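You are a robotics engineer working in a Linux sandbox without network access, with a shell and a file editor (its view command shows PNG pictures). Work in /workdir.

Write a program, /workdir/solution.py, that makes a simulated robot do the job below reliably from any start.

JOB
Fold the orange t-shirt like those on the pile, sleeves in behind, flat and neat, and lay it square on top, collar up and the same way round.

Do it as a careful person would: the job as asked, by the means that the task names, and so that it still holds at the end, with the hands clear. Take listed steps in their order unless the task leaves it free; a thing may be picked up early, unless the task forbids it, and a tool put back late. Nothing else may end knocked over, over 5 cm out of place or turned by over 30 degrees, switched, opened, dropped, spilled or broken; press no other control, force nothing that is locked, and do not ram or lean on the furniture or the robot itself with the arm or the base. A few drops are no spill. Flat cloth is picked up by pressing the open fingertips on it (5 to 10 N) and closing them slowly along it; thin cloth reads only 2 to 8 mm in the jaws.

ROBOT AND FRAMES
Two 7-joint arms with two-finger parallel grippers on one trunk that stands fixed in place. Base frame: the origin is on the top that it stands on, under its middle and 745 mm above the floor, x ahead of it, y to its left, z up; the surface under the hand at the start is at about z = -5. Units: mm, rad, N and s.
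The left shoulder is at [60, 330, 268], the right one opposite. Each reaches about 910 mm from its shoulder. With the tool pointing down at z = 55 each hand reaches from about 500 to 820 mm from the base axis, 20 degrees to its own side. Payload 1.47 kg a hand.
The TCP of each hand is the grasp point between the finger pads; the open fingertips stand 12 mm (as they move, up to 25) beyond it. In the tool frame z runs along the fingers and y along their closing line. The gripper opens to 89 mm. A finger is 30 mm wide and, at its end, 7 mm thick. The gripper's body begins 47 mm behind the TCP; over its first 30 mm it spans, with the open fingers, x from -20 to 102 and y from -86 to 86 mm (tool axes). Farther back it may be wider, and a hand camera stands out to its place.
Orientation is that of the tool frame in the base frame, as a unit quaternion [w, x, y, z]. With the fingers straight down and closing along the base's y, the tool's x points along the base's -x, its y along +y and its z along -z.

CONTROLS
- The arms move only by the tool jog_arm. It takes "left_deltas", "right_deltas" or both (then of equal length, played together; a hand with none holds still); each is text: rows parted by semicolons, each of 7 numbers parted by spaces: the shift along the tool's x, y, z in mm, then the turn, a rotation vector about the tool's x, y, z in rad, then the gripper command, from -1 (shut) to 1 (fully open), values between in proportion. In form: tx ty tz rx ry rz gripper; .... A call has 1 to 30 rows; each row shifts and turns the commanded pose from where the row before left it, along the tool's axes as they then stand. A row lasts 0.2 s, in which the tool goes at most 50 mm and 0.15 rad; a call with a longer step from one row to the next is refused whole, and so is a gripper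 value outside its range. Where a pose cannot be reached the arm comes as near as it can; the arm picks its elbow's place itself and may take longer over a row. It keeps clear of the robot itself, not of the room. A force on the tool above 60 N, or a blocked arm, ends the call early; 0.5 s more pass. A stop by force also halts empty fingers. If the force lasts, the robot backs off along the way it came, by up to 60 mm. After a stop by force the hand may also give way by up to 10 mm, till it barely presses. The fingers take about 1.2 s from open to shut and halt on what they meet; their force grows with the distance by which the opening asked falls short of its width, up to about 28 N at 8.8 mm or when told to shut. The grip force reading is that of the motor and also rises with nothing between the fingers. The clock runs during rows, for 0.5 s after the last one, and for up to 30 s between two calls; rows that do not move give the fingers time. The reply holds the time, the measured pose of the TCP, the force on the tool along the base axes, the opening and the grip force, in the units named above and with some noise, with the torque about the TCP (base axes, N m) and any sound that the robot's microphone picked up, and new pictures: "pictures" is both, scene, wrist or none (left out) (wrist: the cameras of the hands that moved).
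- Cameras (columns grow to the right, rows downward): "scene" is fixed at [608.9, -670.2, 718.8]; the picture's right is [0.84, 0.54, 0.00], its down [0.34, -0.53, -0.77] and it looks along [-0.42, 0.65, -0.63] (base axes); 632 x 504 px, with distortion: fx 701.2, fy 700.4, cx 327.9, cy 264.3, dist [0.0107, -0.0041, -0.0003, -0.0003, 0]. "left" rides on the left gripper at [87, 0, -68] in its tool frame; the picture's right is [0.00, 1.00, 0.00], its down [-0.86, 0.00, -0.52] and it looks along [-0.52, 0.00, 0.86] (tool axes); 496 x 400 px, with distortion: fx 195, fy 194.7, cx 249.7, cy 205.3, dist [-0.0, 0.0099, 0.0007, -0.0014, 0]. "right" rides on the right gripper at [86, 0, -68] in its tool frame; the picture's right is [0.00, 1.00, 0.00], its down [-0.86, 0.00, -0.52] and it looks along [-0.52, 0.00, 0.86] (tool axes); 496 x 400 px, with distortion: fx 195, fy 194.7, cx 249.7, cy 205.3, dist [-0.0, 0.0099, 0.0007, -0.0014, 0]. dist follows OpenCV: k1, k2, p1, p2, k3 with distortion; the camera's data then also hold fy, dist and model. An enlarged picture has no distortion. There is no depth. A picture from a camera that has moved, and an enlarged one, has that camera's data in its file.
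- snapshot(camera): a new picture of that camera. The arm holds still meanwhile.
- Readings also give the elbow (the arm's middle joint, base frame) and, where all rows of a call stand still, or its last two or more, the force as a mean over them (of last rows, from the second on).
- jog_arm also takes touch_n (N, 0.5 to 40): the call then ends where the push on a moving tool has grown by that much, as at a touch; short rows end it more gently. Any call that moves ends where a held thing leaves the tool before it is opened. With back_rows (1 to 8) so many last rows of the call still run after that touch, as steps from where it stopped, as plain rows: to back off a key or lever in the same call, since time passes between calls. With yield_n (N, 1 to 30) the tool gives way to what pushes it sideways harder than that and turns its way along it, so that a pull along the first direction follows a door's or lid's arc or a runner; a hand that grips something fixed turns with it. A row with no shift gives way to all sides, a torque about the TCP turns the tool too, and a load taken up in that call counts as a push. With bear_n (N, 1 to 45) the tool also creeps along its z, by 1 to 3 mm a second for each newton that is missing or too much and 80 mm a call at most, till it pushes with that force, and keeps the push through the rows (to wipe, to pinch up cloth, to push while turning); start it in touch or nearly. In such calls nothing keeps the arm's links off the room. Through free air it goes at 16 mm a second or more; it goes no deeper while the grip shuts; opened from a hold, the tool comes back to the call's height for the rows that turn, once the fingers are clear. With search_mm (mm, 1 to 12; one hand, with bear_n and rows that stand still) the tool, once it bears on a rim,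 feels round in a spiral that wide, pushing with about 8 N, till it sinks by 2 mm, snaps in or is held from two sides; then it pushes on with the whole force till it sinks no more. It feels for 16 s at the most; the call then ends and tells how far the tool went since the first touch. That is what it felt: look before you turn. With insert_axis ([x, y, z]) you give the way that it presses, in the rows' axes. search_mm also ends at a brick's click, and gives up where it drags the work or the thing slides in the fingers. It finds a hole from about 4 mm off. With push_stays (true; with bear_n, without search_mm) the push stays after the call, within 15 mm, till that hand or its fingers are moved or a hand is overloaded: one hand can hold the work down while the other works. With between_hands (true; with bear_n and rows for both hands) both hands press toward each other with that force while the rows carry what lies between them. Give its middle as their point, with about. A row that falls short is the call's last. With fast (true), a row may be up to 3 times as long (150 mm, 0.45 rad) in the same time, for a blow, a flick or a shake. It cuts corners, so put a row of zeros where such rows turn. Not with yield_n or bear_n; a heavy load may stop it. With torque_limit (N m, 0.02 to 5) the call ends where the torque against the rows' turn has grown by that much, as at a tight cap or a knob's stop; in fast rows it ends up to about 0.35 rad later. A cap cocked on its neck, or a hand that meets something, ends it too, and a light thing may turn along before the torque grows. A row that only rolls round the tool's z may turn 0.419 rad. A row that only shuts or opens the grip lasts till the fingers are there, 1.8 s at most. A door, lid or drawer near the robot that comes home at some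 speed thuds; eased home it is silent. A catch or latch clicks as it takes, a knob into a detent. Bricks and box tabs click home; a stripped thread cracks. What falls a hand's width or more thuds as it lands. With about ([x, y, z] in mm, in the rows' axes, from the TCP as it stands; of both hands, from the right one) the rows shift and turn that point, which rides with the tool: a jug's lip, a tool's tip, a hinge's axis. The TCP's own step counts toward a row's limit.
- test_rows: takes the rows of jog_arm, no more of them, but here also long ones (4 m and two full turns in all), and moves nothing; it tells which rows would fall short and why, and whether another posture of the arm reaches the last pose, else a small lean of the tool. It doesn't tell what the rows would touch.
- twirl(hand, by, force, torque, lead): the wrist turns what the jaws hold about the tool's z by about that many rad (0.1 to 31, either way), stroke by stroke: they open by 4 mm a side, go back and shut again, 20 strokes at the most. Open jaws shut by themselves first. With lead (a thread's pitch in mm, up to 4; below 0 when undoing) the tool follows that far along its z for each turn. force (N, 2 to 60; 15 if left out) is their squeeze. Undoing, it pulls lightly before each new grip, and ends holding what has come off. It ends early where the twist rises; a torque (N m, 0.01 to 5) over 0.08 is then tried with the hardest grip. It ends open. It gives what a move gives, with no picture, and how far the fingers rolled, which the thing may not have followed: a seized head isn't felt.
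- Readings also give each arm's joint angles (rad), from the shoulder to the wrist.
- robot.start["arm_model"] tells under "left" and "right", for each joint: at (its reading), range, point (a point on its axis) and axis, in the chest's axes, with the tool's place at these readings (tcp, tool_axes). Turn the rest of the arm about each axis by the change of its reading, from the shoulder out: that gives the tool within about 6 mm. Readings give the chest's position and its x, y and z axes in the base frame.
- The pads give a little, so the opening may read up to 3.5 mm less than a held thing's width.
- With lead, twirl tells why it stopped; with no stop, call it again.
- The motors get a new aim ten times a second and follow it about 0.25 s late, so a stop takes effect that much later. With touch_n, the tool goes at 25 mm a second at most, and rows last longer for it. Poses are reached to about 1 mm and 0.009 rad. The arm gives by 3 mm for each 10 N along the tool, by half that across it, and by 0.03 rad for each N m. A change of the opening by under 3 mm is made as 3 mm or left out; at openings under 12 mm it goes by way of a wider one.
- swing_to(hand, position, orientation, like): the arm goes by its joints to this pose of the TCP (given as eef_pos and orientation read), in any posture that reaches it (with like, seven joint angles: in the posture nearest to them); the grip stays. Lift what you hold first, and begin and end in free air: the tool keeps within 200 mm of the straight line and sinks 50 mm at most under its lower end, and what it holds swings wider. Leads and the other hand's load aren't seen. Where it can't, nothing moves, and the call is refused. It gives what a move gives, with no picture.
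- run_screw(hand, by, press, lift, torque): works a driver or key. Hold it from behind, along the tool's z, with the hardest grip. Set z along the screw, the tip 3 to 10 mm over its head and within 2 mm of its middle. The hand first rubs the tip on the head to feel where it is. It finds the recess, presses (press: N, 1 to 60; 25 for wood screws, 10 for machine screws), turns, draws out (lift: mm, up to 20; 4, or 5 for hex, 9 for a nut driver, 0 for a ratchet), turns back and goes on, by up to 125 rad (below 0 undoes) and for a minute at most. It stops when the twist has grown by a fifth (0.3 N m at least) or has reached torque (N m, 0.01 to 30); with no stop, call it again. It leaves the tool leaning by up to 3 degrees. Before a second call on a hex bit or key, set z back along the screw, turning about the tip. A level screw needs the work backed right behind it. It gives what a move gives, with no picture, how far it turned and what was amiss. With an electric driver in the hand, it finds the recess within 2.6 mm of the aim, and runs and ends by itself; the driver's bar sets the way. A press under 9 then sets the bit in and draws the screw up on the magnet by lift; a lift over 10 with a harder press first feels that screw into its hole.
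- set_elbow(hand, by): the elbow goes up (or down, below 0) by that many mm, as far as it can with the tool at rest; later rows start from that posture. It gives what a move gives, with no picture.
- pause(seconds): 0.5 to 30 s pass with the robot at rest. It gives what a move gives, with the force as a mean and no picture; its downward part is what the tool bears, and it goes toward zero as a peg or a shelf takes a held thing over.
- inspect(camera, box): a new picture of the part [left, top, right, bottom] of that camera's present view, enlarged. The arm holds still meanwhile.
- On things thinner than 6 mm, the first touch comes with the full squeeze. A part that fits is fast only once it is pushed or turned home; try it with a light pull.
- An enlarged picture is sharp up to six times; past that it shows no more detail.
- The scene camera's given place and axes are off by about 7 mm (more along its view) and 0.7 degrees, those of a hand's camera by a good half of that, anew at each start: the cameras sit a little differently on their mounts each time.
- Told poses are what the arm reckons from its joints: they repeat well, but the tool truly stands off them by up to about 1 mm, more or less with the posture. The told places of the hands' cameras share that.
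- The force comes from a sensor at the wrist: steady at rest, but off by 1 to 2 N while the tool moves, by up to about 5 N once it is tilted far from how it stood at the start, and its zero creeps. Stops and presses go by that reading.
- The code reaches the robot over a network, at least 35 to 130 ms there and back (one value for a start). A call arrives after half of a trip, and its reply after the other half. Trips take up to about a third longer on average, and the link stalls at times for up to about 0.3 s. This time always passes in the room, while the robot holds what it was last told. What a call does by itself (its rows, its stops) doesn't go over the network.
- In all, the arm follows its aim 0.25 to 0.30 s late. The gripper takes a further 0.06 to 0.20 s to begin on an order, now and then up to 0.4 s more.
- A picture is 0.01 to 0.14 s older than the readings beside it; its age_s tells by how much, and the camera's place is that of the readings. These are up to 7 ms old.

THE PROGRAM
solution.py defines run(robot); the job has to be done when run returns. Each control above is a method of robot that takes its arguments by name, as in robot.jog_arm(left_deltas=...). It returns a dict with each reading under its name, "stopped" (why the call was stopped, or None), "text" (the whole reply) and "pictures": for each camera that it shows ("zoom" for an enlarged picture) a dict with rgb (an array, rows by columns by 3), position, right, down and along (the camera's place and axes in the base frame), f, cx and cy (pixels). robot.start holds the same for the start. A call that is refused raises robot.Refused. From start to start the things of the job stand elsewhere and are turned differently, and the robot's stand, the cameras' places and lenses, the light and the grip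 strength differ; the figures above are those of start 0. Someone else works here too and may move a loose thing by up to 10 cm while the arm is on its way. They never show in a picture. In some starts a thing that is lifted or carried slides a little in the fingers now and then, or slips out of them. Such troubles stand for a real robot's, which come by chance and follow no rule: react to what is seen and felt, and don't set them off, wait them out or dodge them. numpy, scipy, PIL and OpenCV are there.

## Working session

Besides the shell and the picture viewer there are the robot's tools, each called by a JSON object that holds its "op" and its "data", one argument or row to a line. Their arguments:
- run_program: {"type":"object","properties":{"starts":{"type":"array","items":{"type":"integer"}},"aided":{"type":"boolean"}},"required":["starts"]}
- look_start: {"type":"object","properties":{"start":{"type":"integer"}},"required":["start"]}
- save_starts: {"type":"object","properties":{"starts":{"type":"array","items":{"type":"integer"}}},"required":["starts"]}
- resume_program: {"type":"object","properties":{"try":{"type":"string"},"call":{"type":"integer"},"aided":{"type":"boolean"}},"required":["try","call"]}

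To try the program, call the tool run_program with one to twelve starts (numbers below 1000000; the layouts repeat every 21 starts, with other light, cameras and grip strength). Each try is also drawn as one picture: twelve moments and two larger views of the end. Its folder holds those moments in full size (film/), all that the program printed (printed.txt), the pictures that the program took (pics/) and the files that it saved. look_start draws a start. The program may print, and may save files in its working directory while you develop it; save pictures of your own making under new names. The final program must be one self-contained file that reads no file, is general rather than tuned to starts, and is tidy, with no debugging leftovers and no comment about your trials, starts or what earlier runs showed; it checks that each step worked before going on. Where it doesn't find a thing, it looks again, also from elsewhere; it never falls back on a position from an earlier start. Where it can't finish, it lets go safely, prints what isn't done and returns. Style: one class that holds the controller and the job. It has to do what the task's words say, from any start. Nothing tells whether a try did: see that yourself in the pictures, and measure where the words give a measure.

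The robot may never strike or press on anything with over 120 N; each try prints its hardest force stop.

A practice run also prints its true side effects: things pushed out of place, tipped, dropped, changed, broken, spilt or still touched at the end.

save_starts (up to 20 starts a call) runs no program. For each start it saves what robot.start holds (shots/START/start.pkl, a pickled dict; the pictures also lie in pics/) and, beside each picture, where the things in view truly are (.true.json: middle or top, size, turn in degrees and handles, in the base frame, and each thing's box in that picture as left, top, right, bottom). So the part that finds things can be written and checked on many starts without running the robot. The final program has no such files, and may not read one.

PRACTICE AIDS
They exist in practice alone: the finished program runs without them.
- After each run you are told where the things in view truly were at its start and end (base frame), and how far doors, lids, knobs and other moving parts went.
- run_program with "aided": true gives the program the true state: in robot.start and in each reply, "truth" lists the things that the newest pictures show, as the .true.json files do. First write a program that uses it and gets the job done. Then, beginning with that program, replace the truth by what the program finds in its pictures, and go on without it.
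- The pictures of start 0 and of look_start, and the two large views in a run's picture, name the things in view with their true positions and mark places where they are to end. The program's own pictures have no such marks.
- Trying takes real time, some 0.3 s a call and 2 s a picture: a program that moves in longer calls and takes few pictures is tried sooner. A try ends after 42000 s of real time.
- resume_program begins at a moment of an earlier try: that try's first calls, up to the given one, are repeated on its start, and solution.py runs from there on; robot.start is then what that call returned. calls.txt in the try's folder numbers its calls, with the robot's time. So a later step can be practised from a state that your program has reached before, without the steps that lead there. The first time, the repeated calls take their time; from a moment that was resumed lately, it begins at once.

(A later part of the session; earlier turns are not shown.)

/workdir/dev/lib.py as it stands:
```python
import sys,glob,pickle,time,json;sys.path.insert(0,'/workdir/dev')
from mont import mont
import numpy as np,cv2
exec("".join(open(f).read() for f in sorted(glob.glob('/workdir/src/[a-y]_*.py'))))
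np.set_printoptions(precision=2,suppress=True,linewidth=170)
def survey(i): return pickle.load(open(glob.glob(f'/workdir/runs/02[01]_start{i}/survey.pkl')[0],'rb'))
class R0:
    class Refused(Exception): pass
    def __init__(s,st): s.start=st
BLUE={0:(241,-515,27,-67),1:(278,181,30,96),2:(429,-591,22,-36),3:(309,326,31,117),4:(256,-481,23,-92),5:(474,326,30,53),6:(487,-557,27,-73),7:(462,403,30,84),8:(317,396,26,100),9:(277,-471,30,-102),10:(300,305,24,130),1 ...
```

```bash
cd /workdir && cat src/d_see.py src/z_dev.py dev/exp.py dev/build.sh; cat dev/fin.py; cat dev/dr.sh; ls dev
```

```text
    # ---------------------------------------------------------------- seeing

    def tint(self, shots, places, height):
        """How much warmer and greener than the table the shots, as (hand, picture), show places on average."""
        points = at_height(places, self.table_z + height)
        seen = np.array([tints(picture, camera_of(picture, self.mount[hand]), points) - self.white[hand]
                         for hand, picture in shots])
        return np.nansum(seen, 0) / np.maximum(np.isfinite(seen).sum(0), 1)

    def warmth(self, shots, centre, half, height):
        """A map from above: its cells' places, and how warm in colour the things on the table are there."""
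        places = centre + mesh(*[np.linspace(-half, half, 500)] * 2)
        return places, self.tint(shots, places, height)[..., 0] * (self.on_table(places) > 5)

    def on_table(self, places):
        return np.min(self.edges[:, 2] - places @ self.edges[:, :2].T, axis=-1, initial=1e3)

    def to_pile(self, places):
        if self.pile is None:
            return np.full(places.shape[:-1], np.inf)
        return outside_box(to_frame(self.pile, places), self.pile_half + 8)

    def to_stands(self, places):
        return np.min([norm(places) - 58, *(outside_box(places - at[:2], 45) - 20 for at in self.shoulder)], axis=0)

    def to_things(self, places):
        return np.minimum(self.to_stands(places), self.to_pile(places))

    def survey(self):
        """Turns both hands high over the table to see all of it, and the walls. Returns the shots."""
        shots = []
        if self.reading is self.robot.start:
            shots += enumerate(self.lens)
        else:
            inward = self.random.uniform(0.1, 0.4)
            self.approach({hand: way(at[:2] + (300, -inward * at[1]), 450, -2.4, opening=89)[None]
                           for hand, at in enumerate(self.shoulder)})
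        starts = list(self.state)
        for share in (0.8, 0.4, 0, -0.4):
            self.move({hand: [way(start, 450, share * np.copysign(np.pi, start[3]), opening=89)] * 2
                       for hand, start in enumerate(starts)}, pictures="wrist")
            shots += [(hand, self.reading["pictures"][NAMES[hand]]) for hand in HANDS]
        return shots

    def find_pile(self, shots):
        """Finds the pile's rough place. Returns its outline."""
        places, warmth = self.warmth(shots, np.array([200, 0]), 900, self.pile_height)
        outline = outline_of(places, warmth < -0.33)
        if outline is None:
            raise RuntimeError("no pile of folded shirts is in sight")
        self.pile, self.pile_half = fit_box(outline, 0)
        return outline

    def read_room(self, shots):
        """Finds the cameras' colour casts, the pile's rough place, the table's edges and the walls."""
        ahead = at_height(mesh(np.arange(150, 450, 10.0), np.arange(-300, 300, 10.0)), self.table_z)
        for hand in HANDS:
            seen = [tints(picture, camera_of(picture), ahead) for taker, picture in shots if taker == hand]
            self.white[hand] = np.nanmedian(seen, axis=(0, 1, 2))
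        pile = self.find_pile(shots)
        self.find_table(shots, np.vstack([pile + 15 * unit(pile - self.pile[:2])]
                                         + [shoulder[:2] + box((30, 30)) for shoulder in self.shoulder]))
        walls = []
        for side, edge in enumerate(self.edges):
            span = np.linspace(-self.edges[side - 1, 2], self.edges[side - 3, 2], 40)
            beyond = turned(mesh(edge[2] + np.arange(40, 140, 10), span), heading(edge))
            tint = self.tint(shots, beyond, 0)
            if np.mean(tint[..., 1] - tint[..., 0] / 2 > 0.07) > max(0.15, 3 * np.mean(tint[..., 0] > 0.2)):
                walls.append(edge + [0, 0, 15])
        self.walls = np.reshape(walls, (-1, 3))

    def find_table(self, shots, inner):
        """Fits the table's edges, and with them how each camera sits on its mount, to the edges in the shots."""
        edges = [edges_of(picture) for _, picture in shots]

        def landed(mounts, which=0):
            return np.vstack([land(camera_of(picture, mounts[hand]), rays[which], self.table_z)
                              for (hand, picture), rays in zip(shots, edges)])

        def misses(guess):
            points = landed(guess[5:].reshape(2, 6))
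            return (dot(points, toward(guess[0] + sides * QUARTER)) - guess[1 + sides]) / far

        told = np.zeros((2, 6))
        normals = heading(landed(told, 1) - landed(told)) - QUARTER
        eyes = np.repeat([picture["position"] for _, picture in shots], [len(rays[0]) for rays in edges], axis=0)
        far = np.maximum(norm(at_height(landed(told), self.table_z) - eyes) / 500, 1) ** 1.5
        guess = np.r_[rectangle_around(landed(told), normals, inner), told.ravel()]
        sides = np.round((normals - guess[0]) / QUARTER).astype(int) % 4
        kept = (np.abs(misses(guess)) < 18) & (np.abs(wrap(normals - guess[0], 0, QUARTER)) < 0.12)
        doubt = np.r_[0.1, [30] * 4, [3] * 12]
        fit = least_squares(lambda trial: np.r_[0.6 * np.arcsinh(misses(trial)[kept] / 2), (trial - guess) / doubt],
                            guess, max_nfev=12).x
        self.edges = np.c_[toward(fit[0] + QUARTER * np.arange(4)), fit[1:5]]
        self.mount = fit[5:].reshape(2, 6)

    def viewpoint(self, places):
        """The hand and the waypoint from which its camera sees some places best from above."""
        centre = (places.min(0) + places.max(0)) / 2
        shifts = np.arange(-240, 241, 60)
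        grid = mesh(shifts, shifts, (330, 400, 470), np.arange(-4, 5) * np.pi / 6, (0, 0.15, 0.3)).reshape(-1, 5)
        ways = opened(np.c_[grid[:, :4], grid[:, 4:] * toward(grid[:, 3]), np.zeros((len(grid), 2))], 89)
        axes = tool_axes(ways)
        ways[:, :2] += centre - (axes @ CAMERA)[:, :2]
        rays = (at_height(places, 0.0) - (ways[:, :3] + axes @ CAMERA)[:, None]) @ axes @ CAMERA_AXES.T
        sight = np.minimum(in_view(pixels_of(self.lens[0], rays)).min(1), 10) - 0.06 * norm(grid[:, :2])
        ways, sight = ways[np.argsort(-sight)[:900]], -np.sort(-sight)[:900]
        found = []
        for hand in HANDS:
            merit = (sight - cramp(self.sweep(hand, ways[None])[1][0] - 15) - 400 * norm(self.lean(hand, ways) - ways)
                     - 1.5 * np.abs(ways[:, 3] - self.state[hand][3]) + 0.01 * ways[:, 2]
                     - 0.01 * norm(ways[:, :2] - self.shoulder[hand, :2]))
            found.append((merit.max(), hand, ways[merit.argmax()]))
        return max(found)[1:]

    def look(self, places, height=4.0, margin=50.0):
        """Takes an enlarged picture of some places from above and returns it as a map of warmth."""
        centre = (places.min(0) + places.max(0)) / 2
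        places = places[np.argmax(places @ toward(np.arange(16) * np.pi / 8).T, axis=0)]
        hand, waypoint = self.viewpoint(places)
        self.approach({hand: waypoint[None]})
        position, axes = self.read_pose(hand)
        around = at_height(places + margin * unit(places - centre), self.table_z)
        pixels = pixels_of(self.lens[hand], ((around - position) @ axes - CAMERA - TIP * UP) @ CAMERA_AXES.T)
        part = np.clip([pixels.min(0), pixels.max(0)], 0, (495, 325)).astype(int).ravel().tolist()
        picture = self.robot.inspect(camera=NAMES[hand], box=part)["pictures"]["zoom"]
        return self.warmth([(hand, picture)], centre, np.abs(around[:, :2] - centre).max() + 30, height)



import pickle, os, sys, time, glob, traceback, json
class Tap:
    """counts and logs calls"""
    def __init__(s, robot):
        s.r = robot; s.start = robot.start; s.Refused = robot.Refused; s.n = 0; s.last = robot.start; s.t0 = time.time()
        s.out = open("log.txt", "w")
    def log(s, m): print(f"#{s.n} [{time.time()-s.t0:.0f}s t={s.last.get('t')}] {m}", file=s.out, flush=True)
    def __getattr__(s, name):
        def call(**kw):
            who = "<".join(f.name for f in traceback.extract_stack()[-2:-9:-1] if f.name not in ("command", "logged", "attempt"))[:40]
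            s.n += 1
            try: r = getattr(s.r, name)(**kw)
            except s.Refused as e: s.log(f"REFUSED {name} {e}"); raise
            s.last = r
            if "left_joint angles" in r:
                f = lambda v: " ".join(f"{x:.0f}" for x in v)
                sh = [x[x.find("("):] for x in r["text"].split("\n") if "out of reach" in x]
                s.log(f"  {who} {'STOP '+r['stopped'] if r['stopped'] else ''} " + " | ".join(f"{f(r[h+'_eef_pos'])} o={r[h+'_opening']} F={f(r[h+'_contact_force'])} q={' '.join(f'{x:.1f}' for x in r[h+'_joint angles'])}" for h in NAMES) + (f" SHORT {sh}" if sh else ""))
            return r
        return call
def tstr(r):
    for t in r.get("truth", []):
        if t["name"].startswith("orange"):
            return f"own={np.array(t['own_corners']).astype(int).tolist()} neck={np.array(t['neck']).astype(int).tolist()} open={t['lies_open']} top={t['top_z']}"
class Dev(ShirtFolder):
    k = 0
    def look(s, places, height=4.0, *a, **kw):
        out = super().look(places, height, *a, **kw); r = s.robot.last
        name = next(f.name for f in traceback.extract_stack()[-2::-1] if f.name not in ("see_shirt", "look"))
        s.k += 1; hand = min(HANDS, key=lambda h: norm(s.read_pose(h)[0] - r["pictures"]["zoom"]["position"]))
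        pickle.dump(dict(pic=r["pictures"]["zoom"], truth=r.get("truth"), hand=hand, places=places, height=height, n=s.robot.n, t=r.get("t"),
                         state={k: v for k, v in s.__dict__.items() if k not in ("robot", "lens")}), open(f"{s.k:02d}_{name}.pkl", "wb"))
        s.robot.log(f"LOOK {s.k:02d}_{name} z={s.table_z:.1f} {tstr(r)}")
        return out
    def reach_for(s, plan):
        s.robot.log(f"HOLD room={plan[1]:.0f} cost={plan[0]:.0f} " + " ".join(f"{h}:{np.round(v[0,:2]).tolist()} yaw={v[0,3]:.1f} tilt={norm(v[0,4:6]):.2f},{norm(v[-1,4:6]):.2f} j3={v[0,7]:.1f}" for h, v in plan[2].items()))
        return super().reach_for(plan)
    def site(s, *a):
        t0 = time.time(); out = super().site(*a); s.lastsite = out[1]
        s.robot.log(f"SITE {sys._getframe(1).f_code.co_name} cost={out[0]:.0f} {out[1].round(2)} {time.time()-t0:.0f}s"); return out
    def slide_pile(s, goal):
        s.robot.log(f"SLIDE {s.pile.round(2)} to {goal.round(2)}")
        try: super().slide_pile(goal)
        finally: s.robot.log(f"SLID {s.slid.round(2)} " + str([(t["name"][:5], t.get("centre"), t.get("yaw_deg", t.get("turn"))) for t in s.robot.last.get("truth", []) if t["name"][:4] in ("blue", "gree")]))
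    def packet(s):
        p, h = fit_box(s.shirt, s.frame[2] + np.pi); s.robot.log(f"PACKET {to_frame(s.pile, p[:2]).round()} {wrap(p[2] - s.pile[2]):.2f} size {(2 * h).round()} of {(2 * s.pile_half).round()}")
        return super().packet()
    def swing(s, hand, w):
        t = s.robot.last.get("t"); ok = super().swing(hand, w); d = np.abs(s.read(hand, "joint angles") - s.posture(hand, w)).max()
        if ok and d > 0.1: s.robot.log(f"POSTURE off by {d:.2f} wanted {s.posture(hand, w).round(1)}")
        return ok
    def command(s, control, **kw):
        try: super().command(control, **kw)
        finally:
            B = [s.body(h, s.read(h, "joint angles"), s.state[h][6]) for h in HANDS]; r = [B[0][1], B[1][1], room_between(B[0][0], B[1][0])]
            if min(r) < 0: s.robot.log(f"TIGHT {np.round(r)}")
    def lies_as(s, folds):
        L = {}
        def prof(frame, event, arg):
            if event == "return" and frame.f_code.co_name == "lies_as": L.update(frame.f_locals)
        sys.setprofile(prof)
        try: ok = super().lies_as(folds)
        finally: sys.setprofile(None)
        s.robot.log(f"LIES {folds} {ok} miss={L['missing']:.0f} sur={L['surplus']:.0f} up={s.face_up} {L['frame'].round(2)}")
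        return ok
    def attempt(s, step, *a):
        def logged(*a):
            try: step(*a)
            except RuntimeError as e: s.robot.log(f"TROUBLE {step.__name__}: {e}"); raise
        logged.__name__ = step.__name__
        if time.time() - s.robot.t0 > LIMIT: raise TimeoutError("dev limit")
        return super().attempt(logged, *a)
LIMIT = 4200
def run(robot):
    tap = Tap(robot); n = int(os.getcwd().split("start")[-1])
    try:
        if robot.start["t"] == 0: s = Exp(tap); s.vary(n); s.do_job()
        else:
            d = pickle.load(open(glob.glob(f"/workdir/runs/{RESUME[n]}*.pkl")[0], "rb"))
            s = Exp.__new__(Exp); s.__dict__.update(d["state"]); s.robot = tap; tap.n = d["n"]
            s.lens = [pickle.load(open("/workdir/shots/0/start.pkl", "rb"))["pictures"][h] for h in NAMES]
            s.resumed(n)
    except Exception as e:
        tap.log("FAILED " + traceback.format_exc()); print("failed:", repr(e)[:150])
RESUME = {}; ROUNDS = 1
class Exp(Dev):
    def vary(s, n): pass
#!/bin/bash
cd /workdir; cat src/[a-y]_*.py src/z_dev.py dev/exp.py > solution.py; python3 -m py_compile solution.py; rm -rf __pycache__
"""final views in the pile's measured frame"""
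import sys;sys.path.insert(0,'/workdir/dev')
from show import *
def fin(f,size=400):
    d,s=load(f);fr=s.pile
    im,px,d,s=top(f,size,170,fr[2],fr[:2],55)
    cv2.polylines(im,[px(to_base(fr,box(s.pile_half)))],True,(255,255,255),1)
    for t in d['truth'] or []:
        if t['name'].startswith('orange'):
            cv2.putText(im,f"th {t['top_z']-s.table_z-42:.0f} mid {t['centre'][2]-s.table_z-42:.0f}",(130,size-8),0,.5,(0,0,0),1)
            for p in px(np.array(t['corners'])[:,:2]): cv2.circle(im,tuple(map(int,p)),3,(0,255,255),-1)
    return im
if __name__=='__main__':
    F=files(sys.argv[1]);mont([fin(f) for f in F]+[cv2.resize(cv2.imread(g),(400,320)) for g in sys.argv[2:]],'/workdir/dev/m.png',5,labels=[f.split('/')[-2][:4]+label(f) for f in F]+[g[5:] for g in sys.argv[2:]])
cd /workdir; dev/build.sh; python3 dev/dry.py $@ 2>&1 | grep -v "^Done" | uniq | cut -c1-220 | tail -60; cd /tmp/mock; for i in ${@:-$(seq 0 19)}; do grep -H "WHY.*=" start$i/log.txt | sed 's/.log.txt.*WHY//' | head -4; done
__pycache__
balls.py
base.py
berth.py
build.sh
coll.py
core.py
dr.sh
dry.py
ed.py
exp.py
exp024.py
exp040.py
exp052.py
exp054.py
exp055.py
exp060.py
exp066.py
fd.py
fin.py
fitballs.py
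lib.py
m.png
m2.png
mock.py
mont.py
nullfit.py
own.py
pics.py
pile.py
pileseq.py
pk.py
pl.sh
plan.py
probe.py
pv.py
res.py
rows.py
show.py
slv.py
strip.py
surv.py
two.py
two2.py
two3.py
view.py
why.py
```

```bash
cd /workdir && for d in runs/069_start*; do echo "== $d"; awk '/PACKET/{p=1} p' $d/log.txt | grep -E "PACKET|HOLD|shift|TROUBLE|TIGHT" | grep -v "approach" | cut -c1-260 | head -12; done
```

```text
== runs/069_start211
#110 [2583s t=None] PACKET [ -5. 538.] 1.61 size [222. 183.] of [223. 186.]
#113 [2598s t=None] HOLD room=0 cost=47 1:[417.0, -355.0] yaw=1.7 tilt=0.44,0.64 j3=-0.4 0:[282.0, -377.0] yaw=-1.4 tilt=0.36,0.14 j3=0.1
#119 [2676s t=401.6]   move<shift  292 -373 32 o=8.0 F=0 1 5 q=1.3 1.2 0.1 0.9 -0.6 1.0 0.2 | 409 -356 30 o=7.6 F=-1 0 4 q=0.3 0.3 -0.3 2.3 0.0 1.0 -1.8
#120 [2812s t=408.3]   move<shift  287 232 106 o=7.6 F=-0 1 0 q=0.3 -0.5 0.0 2.9 0.2 0.9 -2.8 | 302 122 104 o=6.8 F=0 0 -1 q=0.8 0.3 0.1 2.2 1.0 0.7 0.0
#121 [2840s t=410.3]   move<shift  260 280 141 o=29.6 F=-0 1 1 q=0.2 -0.8 -0.0 2.9 0.1 1.1 -2.9 | 288 69 141 o=29.6 F=-0 -0 -1 q=0.8 0.0 0.1 2.4 0.9 0.8 0.0
#125 [2847s t=None] PACKET [ 1. -8.] 0.02 size [221. 193.] of [223. 186.]
== runs/069_start212
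#94 [2301s t=None] PACKET [142. 186.] -2.27 size [216. 186.] of [221. 186.]
#96 [2311s t=None] HOLD room=15 cost=14 0:[478.0, -245.0] yaw=-1.2 tilt=0.41,0.37 j3=-0.0 1:[345.0, -296.0] yaw=-1.2 tilt=0.40,0.47 j3=0.7
#101 [2424s t=374.9]   move<shift  468 -247 26 o=10.8 F=-1 -1 7 q=0.8 1.1 0.1 0.9 0.4 1.1 -0.6 | 356 -293 23 o=9.6 F=2 1 5 q=-0.6 -0.1 0.9 2.9 1.5 0.1 0.0
#102 [2602s t=381.5]   move<shift  448 -428 77 o=9.3 F=2 -2 1 q=1.3 1.3 -0.4 0.9 0.7 0.3 1.8 | 556 -505 83 o=8.4 F=-3 -1 0 q=-0.7 0.8 0.5 1.4 -0.2 1.5 -1.3
#103 [2644s t=383.5]   move<shift  411 -405 131 o=30.4 F=-0 -0 0 q=1.4 1.1 -0.5 0.9 0.5 0.7 2.0 | 603 -520 132 o=29.4 F=-1 -1 -0 q=-0.6 0.9 0.5 1.0 -0.2 1.7 -1.3
#107 [2654s t=None] PACKET [ 1. 14.] -0.12 size [201. 182.] of [222. 186.]
#107 [2654s t=None] TROUBLE fold_and_stack: the folded shirt is out of shape
#109 [2656s t=393.9] HOLD room=25 cost=0 1:[580.0, -339.0] yaw=1.1 tilt=0.38,0.38 j3=0.0
== runs/069_start213
#104 [2356s t=None] PACKET [114. 309.] -2.12 size [209. 191.] of [223. 187.]
#107 [2360s t=None] HOLD room=23 cost=1 1:[230.0, 107.0] yaw=1.5 tilt=0.42,0.42 j3=0.0 0:[375.0, 96.0] yaw=-1.6 tilt=0.42,0.42 j3=0.0
#112 [2454s t=394.0]   move<shift  369 96 32 o=9.2 F=-3 0 8 q=0.5 0.3 0.1 2.2 0.2 1.0 -1.2 | 238 106 30 o=8.4 F=1 0 6 q=1.3 0.3 -0.0 2.3 -0.8 0.6 0.5
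#113 [2606s t=400.6]   move<shift  230 472 89 o=7.9 F=0 -0 0 q=-0.4 -0.6 -0.7 2.9 0.0 0.9 -0.5 | 291 354 90 o=7.2 F=-0 0 -0 q=0.8 0.9 0.5 1.3 -0.1 0.7 -2.5
#114 [2645s t=402.4]   move<shift  200 510 139 o=30.0 F=0 -0 -0 q=-0.5 -0.7 -0.7 2.8 -0.0 1.1 -0.5 | 306 308 138 o=30.0 F=-0 -1 -1 q=0.7 0.7 0.6 1.5 -0.0 0.8 -2.5
#118 [2653s t=None] PACKET [-3. -5.] 0.00 size [206. 195.] of [223. 187.]
#118 [2654s t=None] HOLD room=18 cost=3 0:[197.0, 543.0] yaw=2.1 tilt=0.38,0.38 j3=0.7
== runs/069_start215
#93 [2297s t=None] PACKET [ 12. 205.] -1.32 size [226. 204.] of [224. 187.]
#97 [2305s t=None] HOLD room=19 cost=2 1:[321.0, 289.0] yaw=1.2 tilt=0.42,0.41 j3=0.3 0:[477.0, 236.0] yaw=-1.9 tilt=0.41,0.28 j3=-0.0
#103 [2368s t=375.2]   move<shift  470 239 30 o=8.2 F=-3 1 5 q=0.2 0.5 0.0 2.0 -0.1 1.1 -1.6 | 329 288 30 o=7.4 F=2 -1 2 q=1.2 1.0 0.2 1.2 -0.7 1.1 0.4
#104 [2516s t=381.9]   move<shift  572 557 139 o=29.6 F=-0 -0 -0 q=-0.2 0.6 -0.3 1.5 0.3 1.3 -1.1 | 453 345 136 o=30.0 F=0 0 -0 q=0.7 1.0 0.6 1.0 -0.6 0.8 -1.3
#108 [2522s t=None] PACKET [-1. -3.] -0.03 size [224. 206.] of [223. 187.]
#108 [2522s t=None] HOLD room=7 cost=34 0:[594.0, 573.0] yaw=-2.1 tilt=0.27,0.27 j3=0.0
== runs/069_start216
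#94 [2334s t=None] PACKET [162. 283.] -0.99 size [216. 187.] of [221. 184.]
#96 [2340s t=None] HOLD room=19 cost=3 0:[564.0, -144.0] yaw=-0.6 tilt=0.42,0.43 j3=-0.6 1:[484.0, -257.0] yaw=-0.6 tilt=0.42,0.42 j3=0.2
#101 [2437s t=380.9]   move<shift  561 -151 28 o=10.4 F=-0 0 5 q=0.9 1.1 -0.4 1.1 0.9 1.2 -0.4 | 488 -252 27 o=6.5 F=0 0 4 q=-0.1 0.2 0.2 2.5 1.1 0.3 -0.3
#102 [2598s t=387.7]   move<shift  437 -406 102 o=29.9 F=0 0 -0 q=1.4 1.2 -0.7 0.8 0.9 0.7 1.1 | 516 -615 104 o=29.9 F=-0 0 -1 q=-0.5 0.7 -0.2 1.5 0.3 1.4 -1.2
#103 [2600s t=389.4]   move<shift  436 -406 135 o=29.9 F=-0 1 -0 q=1.4 1.2 -0.7 0.9 0.8 0.7 1.2 | 518 -614 136 o=29.9 F=-0 -0 -0 q=-0.5 0.6 -0.2 1.4 0.3 1.5 -1.1
#107 [2606s t=None] PACKET [-5.  3.] -0.00 size [209. 185.] of [221. 183.]
#107 [2606s t=None] HOLD room=24 cost=0 1:[416.0, -384.0] yaw=-1.2 tilt=0.38,0.38 j3=0.0
== runs/069_start217
#89 [2270s t=None] PACKET [ 35. 327.] -1.88 size [219. 185.] of [222. 185.]
#91 [2274s t=None] HOLD room=29 cost=0 1:[338.0, 119.0] yaw=1.2 tilt=0.42,0.42 j3=0.0 0:[468.0, 63.0] yaw=-2.0 tilt=0.42,0.42 j3=0.0
#96 [2376s t=330.9]   move<shift  462 66 32 o=7.5 F=-1 0 4 q=0.5 0.6 0.0 1.7 0.0 1.2 -1.4 | 346 117 32 o=10.4 F=1 -1 7 q=1.1 0.5 -0.0 2.0 -0.6 0.7 0.5
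#97 [2557s t=337.6]   move<shift  462 472 73 o=6.8 F=1 -6 5 q=-0.1 0.3 -0.5 2.2 0.6 1.1 -1.0 | 444 336 77 o=8.3 F=3 5 2 q=0.7 1.0 0.5 1.1 -0.3 0.7 -1.9
#98 [2590s t=339.3]   move<shift  463 518 137 o=29.9 F=-0 0 0 q=-0.1 0.3 -0.5 2.0 0.5 1.2 -0.9 | 440 292 135 o=30.4 F=1 0 -0 q=0.6 0.8 0.6 1.3 -0.3 0.7 -1.9
#102 [2598s t=None] PACKET [ 2. 12.] -0.00 size [221. 191.] of [222. 185.]
== runs/069_start222
#100 [2469s t=None] PACKET [-42. 542.] 1.80 size [214. 187.] of [222. 185.]
#103 [2536s t=None] HOLD room=31 cost=0 1:[293.0, -234.0] yaw=0.3 tilt=0.42,0.42 j3=0.0
#106 [2597s t=453.4]   move<shift  250 159 490 o=88.6 F=0 0 1 q=0.9 -0.4 0.0 1.6 -0.2 2.1 2.4 | 295 -241 27 o=4.3 F=-1 -1 2 q=0.6 -0.1 0.0 2.9 -0.7 0.7 0.9
#107 [2652s t=457.1]   move<shift  250 159 490 o=88.6 F=0 -0 1 q=0.9 -0.4 0.0 1.6 -0.2 2.1 2.4 | 322 51 94 o=30.2 F=-0 -0 -1 q=0.8 0.4 0.2 1.8 -0.3 1.3 1.3
#112 [2660s t=None] PACKET [-54. 293.] 1.51 size [220. 188.] of [222. 185.]
#112 [2667s t=None] HOLD room=19 cost=23 0:[388.0, -83.0] yaw=1.6 tilt=0.45,0.66 j3=-0.1 1:[246.0, -81.0] yaw=1.6 tilt=0.41,0.42 j3=-0.6
#116 [2733s t=481.5]   move<shift  381 -84 27 o=7.6 F=-1 1 6 q=0.9 0.7 -0.1 1.6 0.4 1.2 2.1 | 254 -82 28 o=7.9 F=1 -1 4 q=1.5 -0.1 -0.6 2.8 -1.4 0.4 0.6
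#117 [2864s t=488.9]   move<shift  252 107 107 o=29.9 F=0 -0 1 q=0.8 0.2 0.1 2.2 -0.1 1.4 1.0 | 229 312 105 o=29.5 F=-0 -1 -1 q=1.8 0.7 -0.6 1.8 0.3 0.4 1.1
#118 [2867s t=489.9]   move<shift  252 107 138 o=29.9 F=0 -0 1 q=0.8 0.1 0.1 2.2 -0.0 1.5 1.0 | 229 313 137 o=29.5 F=0 -1 -1 q=1.9 0.6 -0.6 1.7 0.3 0.5 1.1
#123 [2876s t=None] PACKET [  4. -15.] -0.06 size [216. 191.] of [222. 185.]
#123 [2878s t=None] HOLD room=14 cost=8 1:[235.0, 168.0] yaw=3.1 tilt=0.41,0.34 j3=0.0 0:[237.0, 314.0] yaw=-0.0 tilt=0.43,0.49 j3=0.5
#128 [2941s t=518.2]   move<shift  241 307 70 o=7.6 F=-2 -0 3 q=-0.9 -0.7 0.8 3.0 0.8 1.2 -0.9 | 235 176 72 o=7.6 F=-0 -1 3 q=1.2 0.3 0.1 2.3 0.6 0.2 -2.5
== runs/069_start224
#110 [2282s t=None] PACKET [-16. 242.] -1.74 size [222. 188.] of [223. 186.]
#112 [2287s t=None] HOLD room=20 cost=2 1:[320.0, 298.0] yaw=1.2 tilt=0.42,0.43 j3=0.0 0:[449.0, 241.0] yaw=1.2 tilt=0.42,0.42 j3=0.0
#119 [2378s t=460.2]   move<shift  444 244 24 o=8.1 F=-1 -0 6 q=0.3 0.4 -0.0 2.1 -0.1 1.0 1.4 | 328 296 23 o=8.1 F=1 -1 4 q=1.3 1.0 0.0 1.1 -0.5 1.1 0.4
#120 [2533s t=467.0]   move<shift  435 612 102 o=30.0 F=0 0 1 q=-0.3 0.5 -0.5 1.8 0.4 1.3 1.9 | 381 397 100 o=29.7 F=2 -0 0 q=0.9 1.1 0.5 0.9 -0.5 0.8 -1.6
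#121 [2537s t=468.7]   move<shift  437 611 133 o=30.0 F=-0 0 1 q=-0.3 0.4 -0.5 1.8 0.4 1.4 1.9 | 382 396 131 o=29.7 F=2 -0 0 q=0.9 1.1 0.5 0.9 -0.5 0.8 -1.6
#125 [2543s t=None] PACKET [-4.  8.] -0.01 size [211. 187.] of [223. 186.]
#125 [2543s t=None] HOLD room=21 cost=2 0:[451.0, 624.0] yaw=1.3 tilt=0.36,0.36 j3=0.0
== runs/069_start225
#93 [2265s t=None] PACKET [338. -22.] -1.71 size [218. 185.] of [221. 184.]
#95 [2308s t=None] HOLD room=27 cost=0 1:[343.0, -625.0] yaw=-1.9 tilt=0.38,0.38 j3=0.0
#101 [2338s t=None] HOLD room=21 cost=5 0:[580.0, -111.0] yaw=-0.5 tilt=0.40,0.14 j3=-0.4 1:[514.0, -234.0] yaw=-0.5 tilt=0.41,0.38 j3=0.2
#106 [2415s t=405.7]   move<shift  577 -121 32 o=8.3 F=-0 -2 4 q=0.8 1.0 -0.3 1.2 0.8 1.1 -0.3 | 518 -227 32 o=9.0 F=0 2 6 q=0.1 0.3 0.1 2.4 1.0 0.4 -0.3
#107 [2591s t=412.5]   move<shift  325 -380 107 o=29.4 F=0 -0 0 q=1.5 1.1 -0.7 0.9 0.8 1.1 2.1 | 519 -458 109 o=30.1 F=0 0 0 q=-0.2 0.5 -0.1 1.8 0.1 1.3 -1.6
#108 [2592s t=413.5]   move<shift  322 -381 141 o=29.4 F=0 -0 -0 q=1.5 1.1 -0.7 0.9 0.8 1.1 2.2 | 519 -457 140 o=30.1 F=0 0 0 q=-0.2 0.4 -0.1 1.7 0.1 1.4 -1.6
#112 [2598s t=None] PACKET [ 1. 21.] 0.02 size [212. 186.] of [220. 184.]
#112 [2600s t=None] HOLD room=19 cost=4 0:[332.0, -391.0] yaw=-1.9 tilt=0.40,0.27 j3=0.2 1:[466.0, -435.0] yaw=1.3 tilt=0.40,0.23 j3=-0.3
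#118 [2708s t=438.2]   move<shift  340 -393 74 o=9.9 F=1 -1 4 q=1.2 1.1 0.1 0.9 -0.6 0.9 -0.3 | 459 -433 73 o=9.3 F=-1 2 4 q=0.0 0.4 -0.3 2.0 0.1 1.2 -1.6
#119 [2800s t=442.6]   move<shift  315 -383 139 o=29.4 F=0 -0 0 q=1.2 1.0 0.3 0.9 -0.5 1.1 -0.5 | 518 -459 141 o=30.1 F=0 1 0 q=-0.0 0.3 -0.3 1.9 0.1 1.2 -1.6
#123 [2806s t=None] PACKET [ -5. -15.] -0.03 size [213. 191.] of [220. 184.]
#123 [2808s t=None] HOLD room=19 cost=6 0:[347.0, -398.0] yaw=-1.9 tilt=0.39,0.14 j3=0.2 1:[490.0, -448.0] yaw=1.2 tilt=0.39,0.11 j3=-0.3
== runs/069_start226
#94 [2348s t=None] PACKET [136. 805.] 1.19 size [225. 192.] of [220. 185.]
#97 [2363s t=None] HOLD room=7 cost=23 0:[383.0, 227.0] yaw=1.0 tilt=0.38,0.54 j3=0.6 1:[508.0, 145.0] yaw=1.0 tilt=0.41,0.41 j3=-0.6
#102 [2476s t=391.0]   move<shift  391 222 26 o=9.1 F=0 -1 8 q=0.0 0.1 0.5 2.7 1.9 0.0 -0.5 | 502 149 25 o=9.1 F=-0 0 3 q=1.0 1.0 -0.4 1.2 0.8 1.3 -0.7
#103 [2651s t=398.2]   move<shift  334 -398 143 o=8.4 F=1 -3 -2 q=0.7 1.2 0.8 0.9 -0.3 0.9 1.1 | 324 -522 154 o=8.4 F=-0 0 -0 q=0.4 -0.6 -1.2 2.5 -0.2 1.1 -0.5
#104 [2742s t=402.8]   move<shift  190 -472 136 o=30.0 F=1 -4 -2 q=0.9 1.2 0.9 1.0 -0.3 0.6 1.1 | 138 -702 135 o=30.0 F=0 0 -0 q=0.4 -0.7 -1.7 2.1 -0.5 1.3 -0.8
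#108 [2751s t=None] PACKET [-2. -5.] 0.01 size [217. 202.] of [220. 185.]
#108 [2751s t=None] HOLD room=27 cost=0 1:[306.0, -618.0] yaw=-0.2 tilt=0.38,0.38 j3=0.0
== runs/069_start228
#86 [2180s t=None] PACKET [288.  91.] -0.85 size [218. 198.] of [223. 185.]
#90 [2195s t=None] HOLD room=8 cost=57 1:[541.0, -3.0] yaw=2.2 tilt=0.37,0.49 j3=1.3 0:[413.0, -87.0] yaw=-1.0 tilt=0.37,0.26 j3=-0.0
#96 [2302s t=341.6]   move<shift  422 -82 23 o=8.8 F=0 1 4 q=1.0 0.6 -0.1 1.9 -0.5 0.7 0.4 | 534 -7 22 o=7.3 F=-1 -1 4 q=-0.0 1.3 1.2 1.2 -1.0 1.7 -1.1
#97 [2467s t=348.2]   move<shift  170 -188 128 o=30.4 F=1 0 -0 q=1.1 0.2 0.3 2.2 0.0 0.5 1.2 | 212 19 130 o=29.7 F=0 -0 -0 q=-0.3 1.3 1.7 2.1 -0.8 1.5 -1.2
#101 [2484s t=None] PACKET [ -6. -20.] -0.01 size [219. 200.] of [223. 185.]
#101 [2492s t=None] HOLD room=-24 cost=247 1:[189.0, -30.0] yaw=3.0 tilt=0.41,0.68 j3=-0.5 0:[166.0, -187.0] yaw=-3.3 tilt=0.46,0.87 j3=-1.1
#101 [2492s t=None] TROUBLE shift: the arms have no room for the next step
#105 [2499s t=None] PACKET [ -6. -20.] -0.01 size [218. 200.] of [223. 185.]
#105 [2506s t=None] HOLD room=-19 cost=246 1:[189.0, -29.0] yaw=3.0 tilt=0.41,0.65 j3=-0.4 0:[166.0, -186.0] yaw=-3.3 tilt=0.45,0.79 j3=-1.0
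#105 [2506s t=None] TROUBLE shift: the arms have no room for the next step
#109 [2515s t=None] PACKET [ -6. -20.] -0.01 size [218. 200.] of [223. 185.]
#109 [2522s t=None] HOLD room=-18 cost=241 1:[189.0, -30.0] yaw=3.0 tilt=0.43,0.62 j3=0.2 0:[166.0, -186.0] yaw=-0.1 tilt=0.45,0.80 j3=-1.0
== runs/069_start229
#99 [2416s t=None] PACKET [336. 134.] -0.90 size [225. 183.] of [220. 184.]
#102 [2468s t=None] HOLD room=23 cost=0 1:[231.0, -91.0] yaw=1.2 tilt=0.42,0.42 j3=0.0
#105 [2532s t=421.3]   move<shift  375 162 488 o=88.9 F=-0 -1 -1 q=0.6 -0.1 0.0 1.4 -0.3 2.0 2.1 | 225 -88 25 o=7.7 F=-0 0 3 q=0.7 0.0 0.1 2.7 0.6 0.7 -1.0
#106 [2582s t=424.9]   move<shift  375 162 488 o=88.9 F=-0 -1 -1 q=0.6 -0.1 0.0 1.4 -0.3 2.0 2.1 | 491 -198 90 o=30.1 F=1 -0 -0 q=0.4 0.4 -0.2 1.9 0.3 1.2 -1.2
#110 [2587s t=None] PACKET [184. 322.] -0.95 size [226. 183.] of [220. 184.]
#110 [2590s t=None] HOLD room=16 cost=7 1:[331.0, -206.0] yaw=-0.4 tilt=0.41,0.38 j3=0.5 0:[391.0, -79.0] yaw=-0.4 tilt=0.42,0.32 j3=0.2
#114 [2657s t=444.5]   move<shift  388 -86 26 o=7.3 F=-2 1 4 q=0.6 0.5 0.2 2.1 0.6 0.5 -0.2 | 334 -199 26 o=8.0 F=1 1 6 q=-0.0 -0.1 0.5 2.9 1.6 0.3 -0.6
#115 [2796s t=451.1]   move<shift  318 313 136 o=30.1 F=-1 1 0 q=0.0 -0.6 -0.2 2.8 0.2 1.0 0.2 | 418 121 133 o=29.7 F=1 0 -0 q=0.1 0.6 0.8 1.8 -0.0 0.8 0.3
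#119 [2803s t=None] PACKET [ 1. -8.] 0.03 size [222. 194.] of [220. 184.]
#119 [2804s t=None] HOLD room=25 cost=0 0:[516.0, 301.0] yaw=0.5 tilt=0.38,0.38 j3=0.0
```

```bash
cd /workdir && python3 dev/fin.py '069*/*see_packet' && cat dev/show.py dev/exp066.py
```

```text
"""python3 dev/show.py 'glob' cols size : top-down views of saved looks"""
import sys;sys.path.insert(0,'/workdir/dev')
from lib import *
import re
def load(f):
    d=pickle.load(open(f,'rb'));s=ShirtFolder.__new__(ShirtFolder);s.__dict__.update(d['state']);return d,s
def top(f,size=380,half=None,ang=0,centre=None,height=None):
    d,s=load(f);pl=d['places'];c=(pl.min(0)+pl.max(0))/2 if centre is None else centre
    half=half or np.abs(pl-c).max()+40
    ax=np.linspace(half,-half,size);P=c+turned(mesh(ax,ax),ang)
    cam=camera_of(d['pic'],s.mount[d['hand']])
    px=pixels_of(d['pic'],(at_height(P,s.table_z+(d['height'] if height is None else height))-cam[0])@cam[1].T).astype(np.float32)
    im=cv2.remap(np.ascontiguousarray(d['pic']['rgb'][...,::-1]),px,None,cv2.INTER_LINEAR)
    def topx(p): return ((half-turned(np.asarray(p,float)-c,-ang))[:,::-1]*(size-1)/2/half).round().astype(np.int32)
    cv2.line(im,(5,size-5),(5+int(100*size/2/half),size-5),(255,0,0),2)
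    return im,topx,d,s
def files(pat):
    return sorted(sum((glob.glob('/workdir/runs/'+p+'*.pkl') for p in pat.split(',')),[]),key=lambda f:[int(x) for x in re.findall(r'\d+',f)])
def label(f): return re.sub(r'.*start(\d+)/(.*).pkl',r'\1 \2',f)
if __name__=='__main__':
    F=files(sys.argv[1]);size=int(sys.argv[3]);half=float(sys.argv[4]) if len(sys.argv)>4 else None
    mont([top(f,size,half)[0] for f in F],'/workdir/dev/m.png',int(sys.argv[2]),labels=[label(f) for f in F])
RESUME = {187: "063_start187/09", 176: "063_start176/11", 173: "063_start173/10", 170: "063_start170/09"}; ROUNDS = 1
RUN = int(os.getcwd().split("/")[-1][:3]) if "runs" in os.getcwd() else int(os.environ.get("RUN", 0))
P = dict(grip=15, slack=0, taut=9, low=12, out=38, rise=90, widest=64, tilt=.42)
PLAN = {66: dict(slack=6, draw=35, grip=12)}
P.update(PLAN.get(RUN, {}))
def scoop2(side, half, along):
    track = []; tilt = P["tilt"]; widest = P["widest"]; deep = (widest - 20) * np.cos(tilt) - 11
    for share in np.linspace(0, 1, 9):
        o = widest + (20 - widest) * share
        short = 55 - np.sqrt(55 ** 2 - (o / 2 - 8.6) ** 2)
        inward = -10 + (10 + deep) * share + o / 2 * np.cos(tilt) + short * np.sin(tilt)
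        height = max((o / 2 + 6) * np.sin(tilt), 9 - o / 2 * np.sin(tilt)) - short * np.cos(tilt)
        track.append(way((along, side * (half - inward)), height, 0, (0, -tilt * side), o))
    return np.array([raised(track[0], HOVER)] + track + [opened(track[-1], 0)])
def lift_across(packet, outline, goal, step_up):
    grip, up, down = P["grip"], [], []
    chest = outline[np.abs(outline[:, 0] - grip) < 15, 1]
    for side in (1, -1):
        sc = scoop2(side, (side * chest).max(), grip)
        at = lambda d, z, o=0, x=0: sc[-1] + way((x, side * d), z, 0, opening=o)
        up.append([*sc, at(0, 15), at(0, 40), *[at(-P["slack"], step_up + P["rise"])] * 4])
        down.append([at(-P["slack"], step_up + P["rise"], 0, -P["draw"]), at(-P["slack"], step_up + 50, 0, -P["draw"]), at(0, step_up + 22, 0, -10), at(P["taut"], step_up + P["low"] - 6),
                     *(at(P["taut"] + d, step_up + P["low"] - 4 + z, 30) for d, z in ((0, 0), (P["out"], 0), (P["out"], 60)))])
    up, down = placed(packet, np.stack(up, 1)), placed(np.r_[goal[:2], wrap(goal[2], packet[2])], np.stack(down, 1))
    job = carry(up, down)
    return job, np.clip((np.arange(len(job)) - 11) / 2, 0, 2.5)
class Exp(Dev):
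    def vary(s, n): pass
    def across(s):
        job, leeway = lift_across(s.packet(), to_frame(s.packet(), s.shirt), s.pile, s.pile_height + 2)
        plan = min([s.assign([job], leeway)[0] for _ in range(3)], key=lambda p: p[0])
        tracks = s.reach_for(plan)
        s.robot.log(f"ends {[(t[-4] - job[-4, k]).round(2) for k, t in enumerate(tracks.values())]}")
        s.move({h: t[1:11] for h, t in tracks.items()})
        s.move({h: t[11:17] for h, t in tracks.items()}, step=32, pictures="both")
        s.move({h: t[17:] for h, t in tracks.items()}, step=32)
    def resumed(s, n):
        s.see_pile(); s.across()
        s.see_shirt(to_base(s.pile, box(s.pile_half + 10)), s.pile_height + 8)
```

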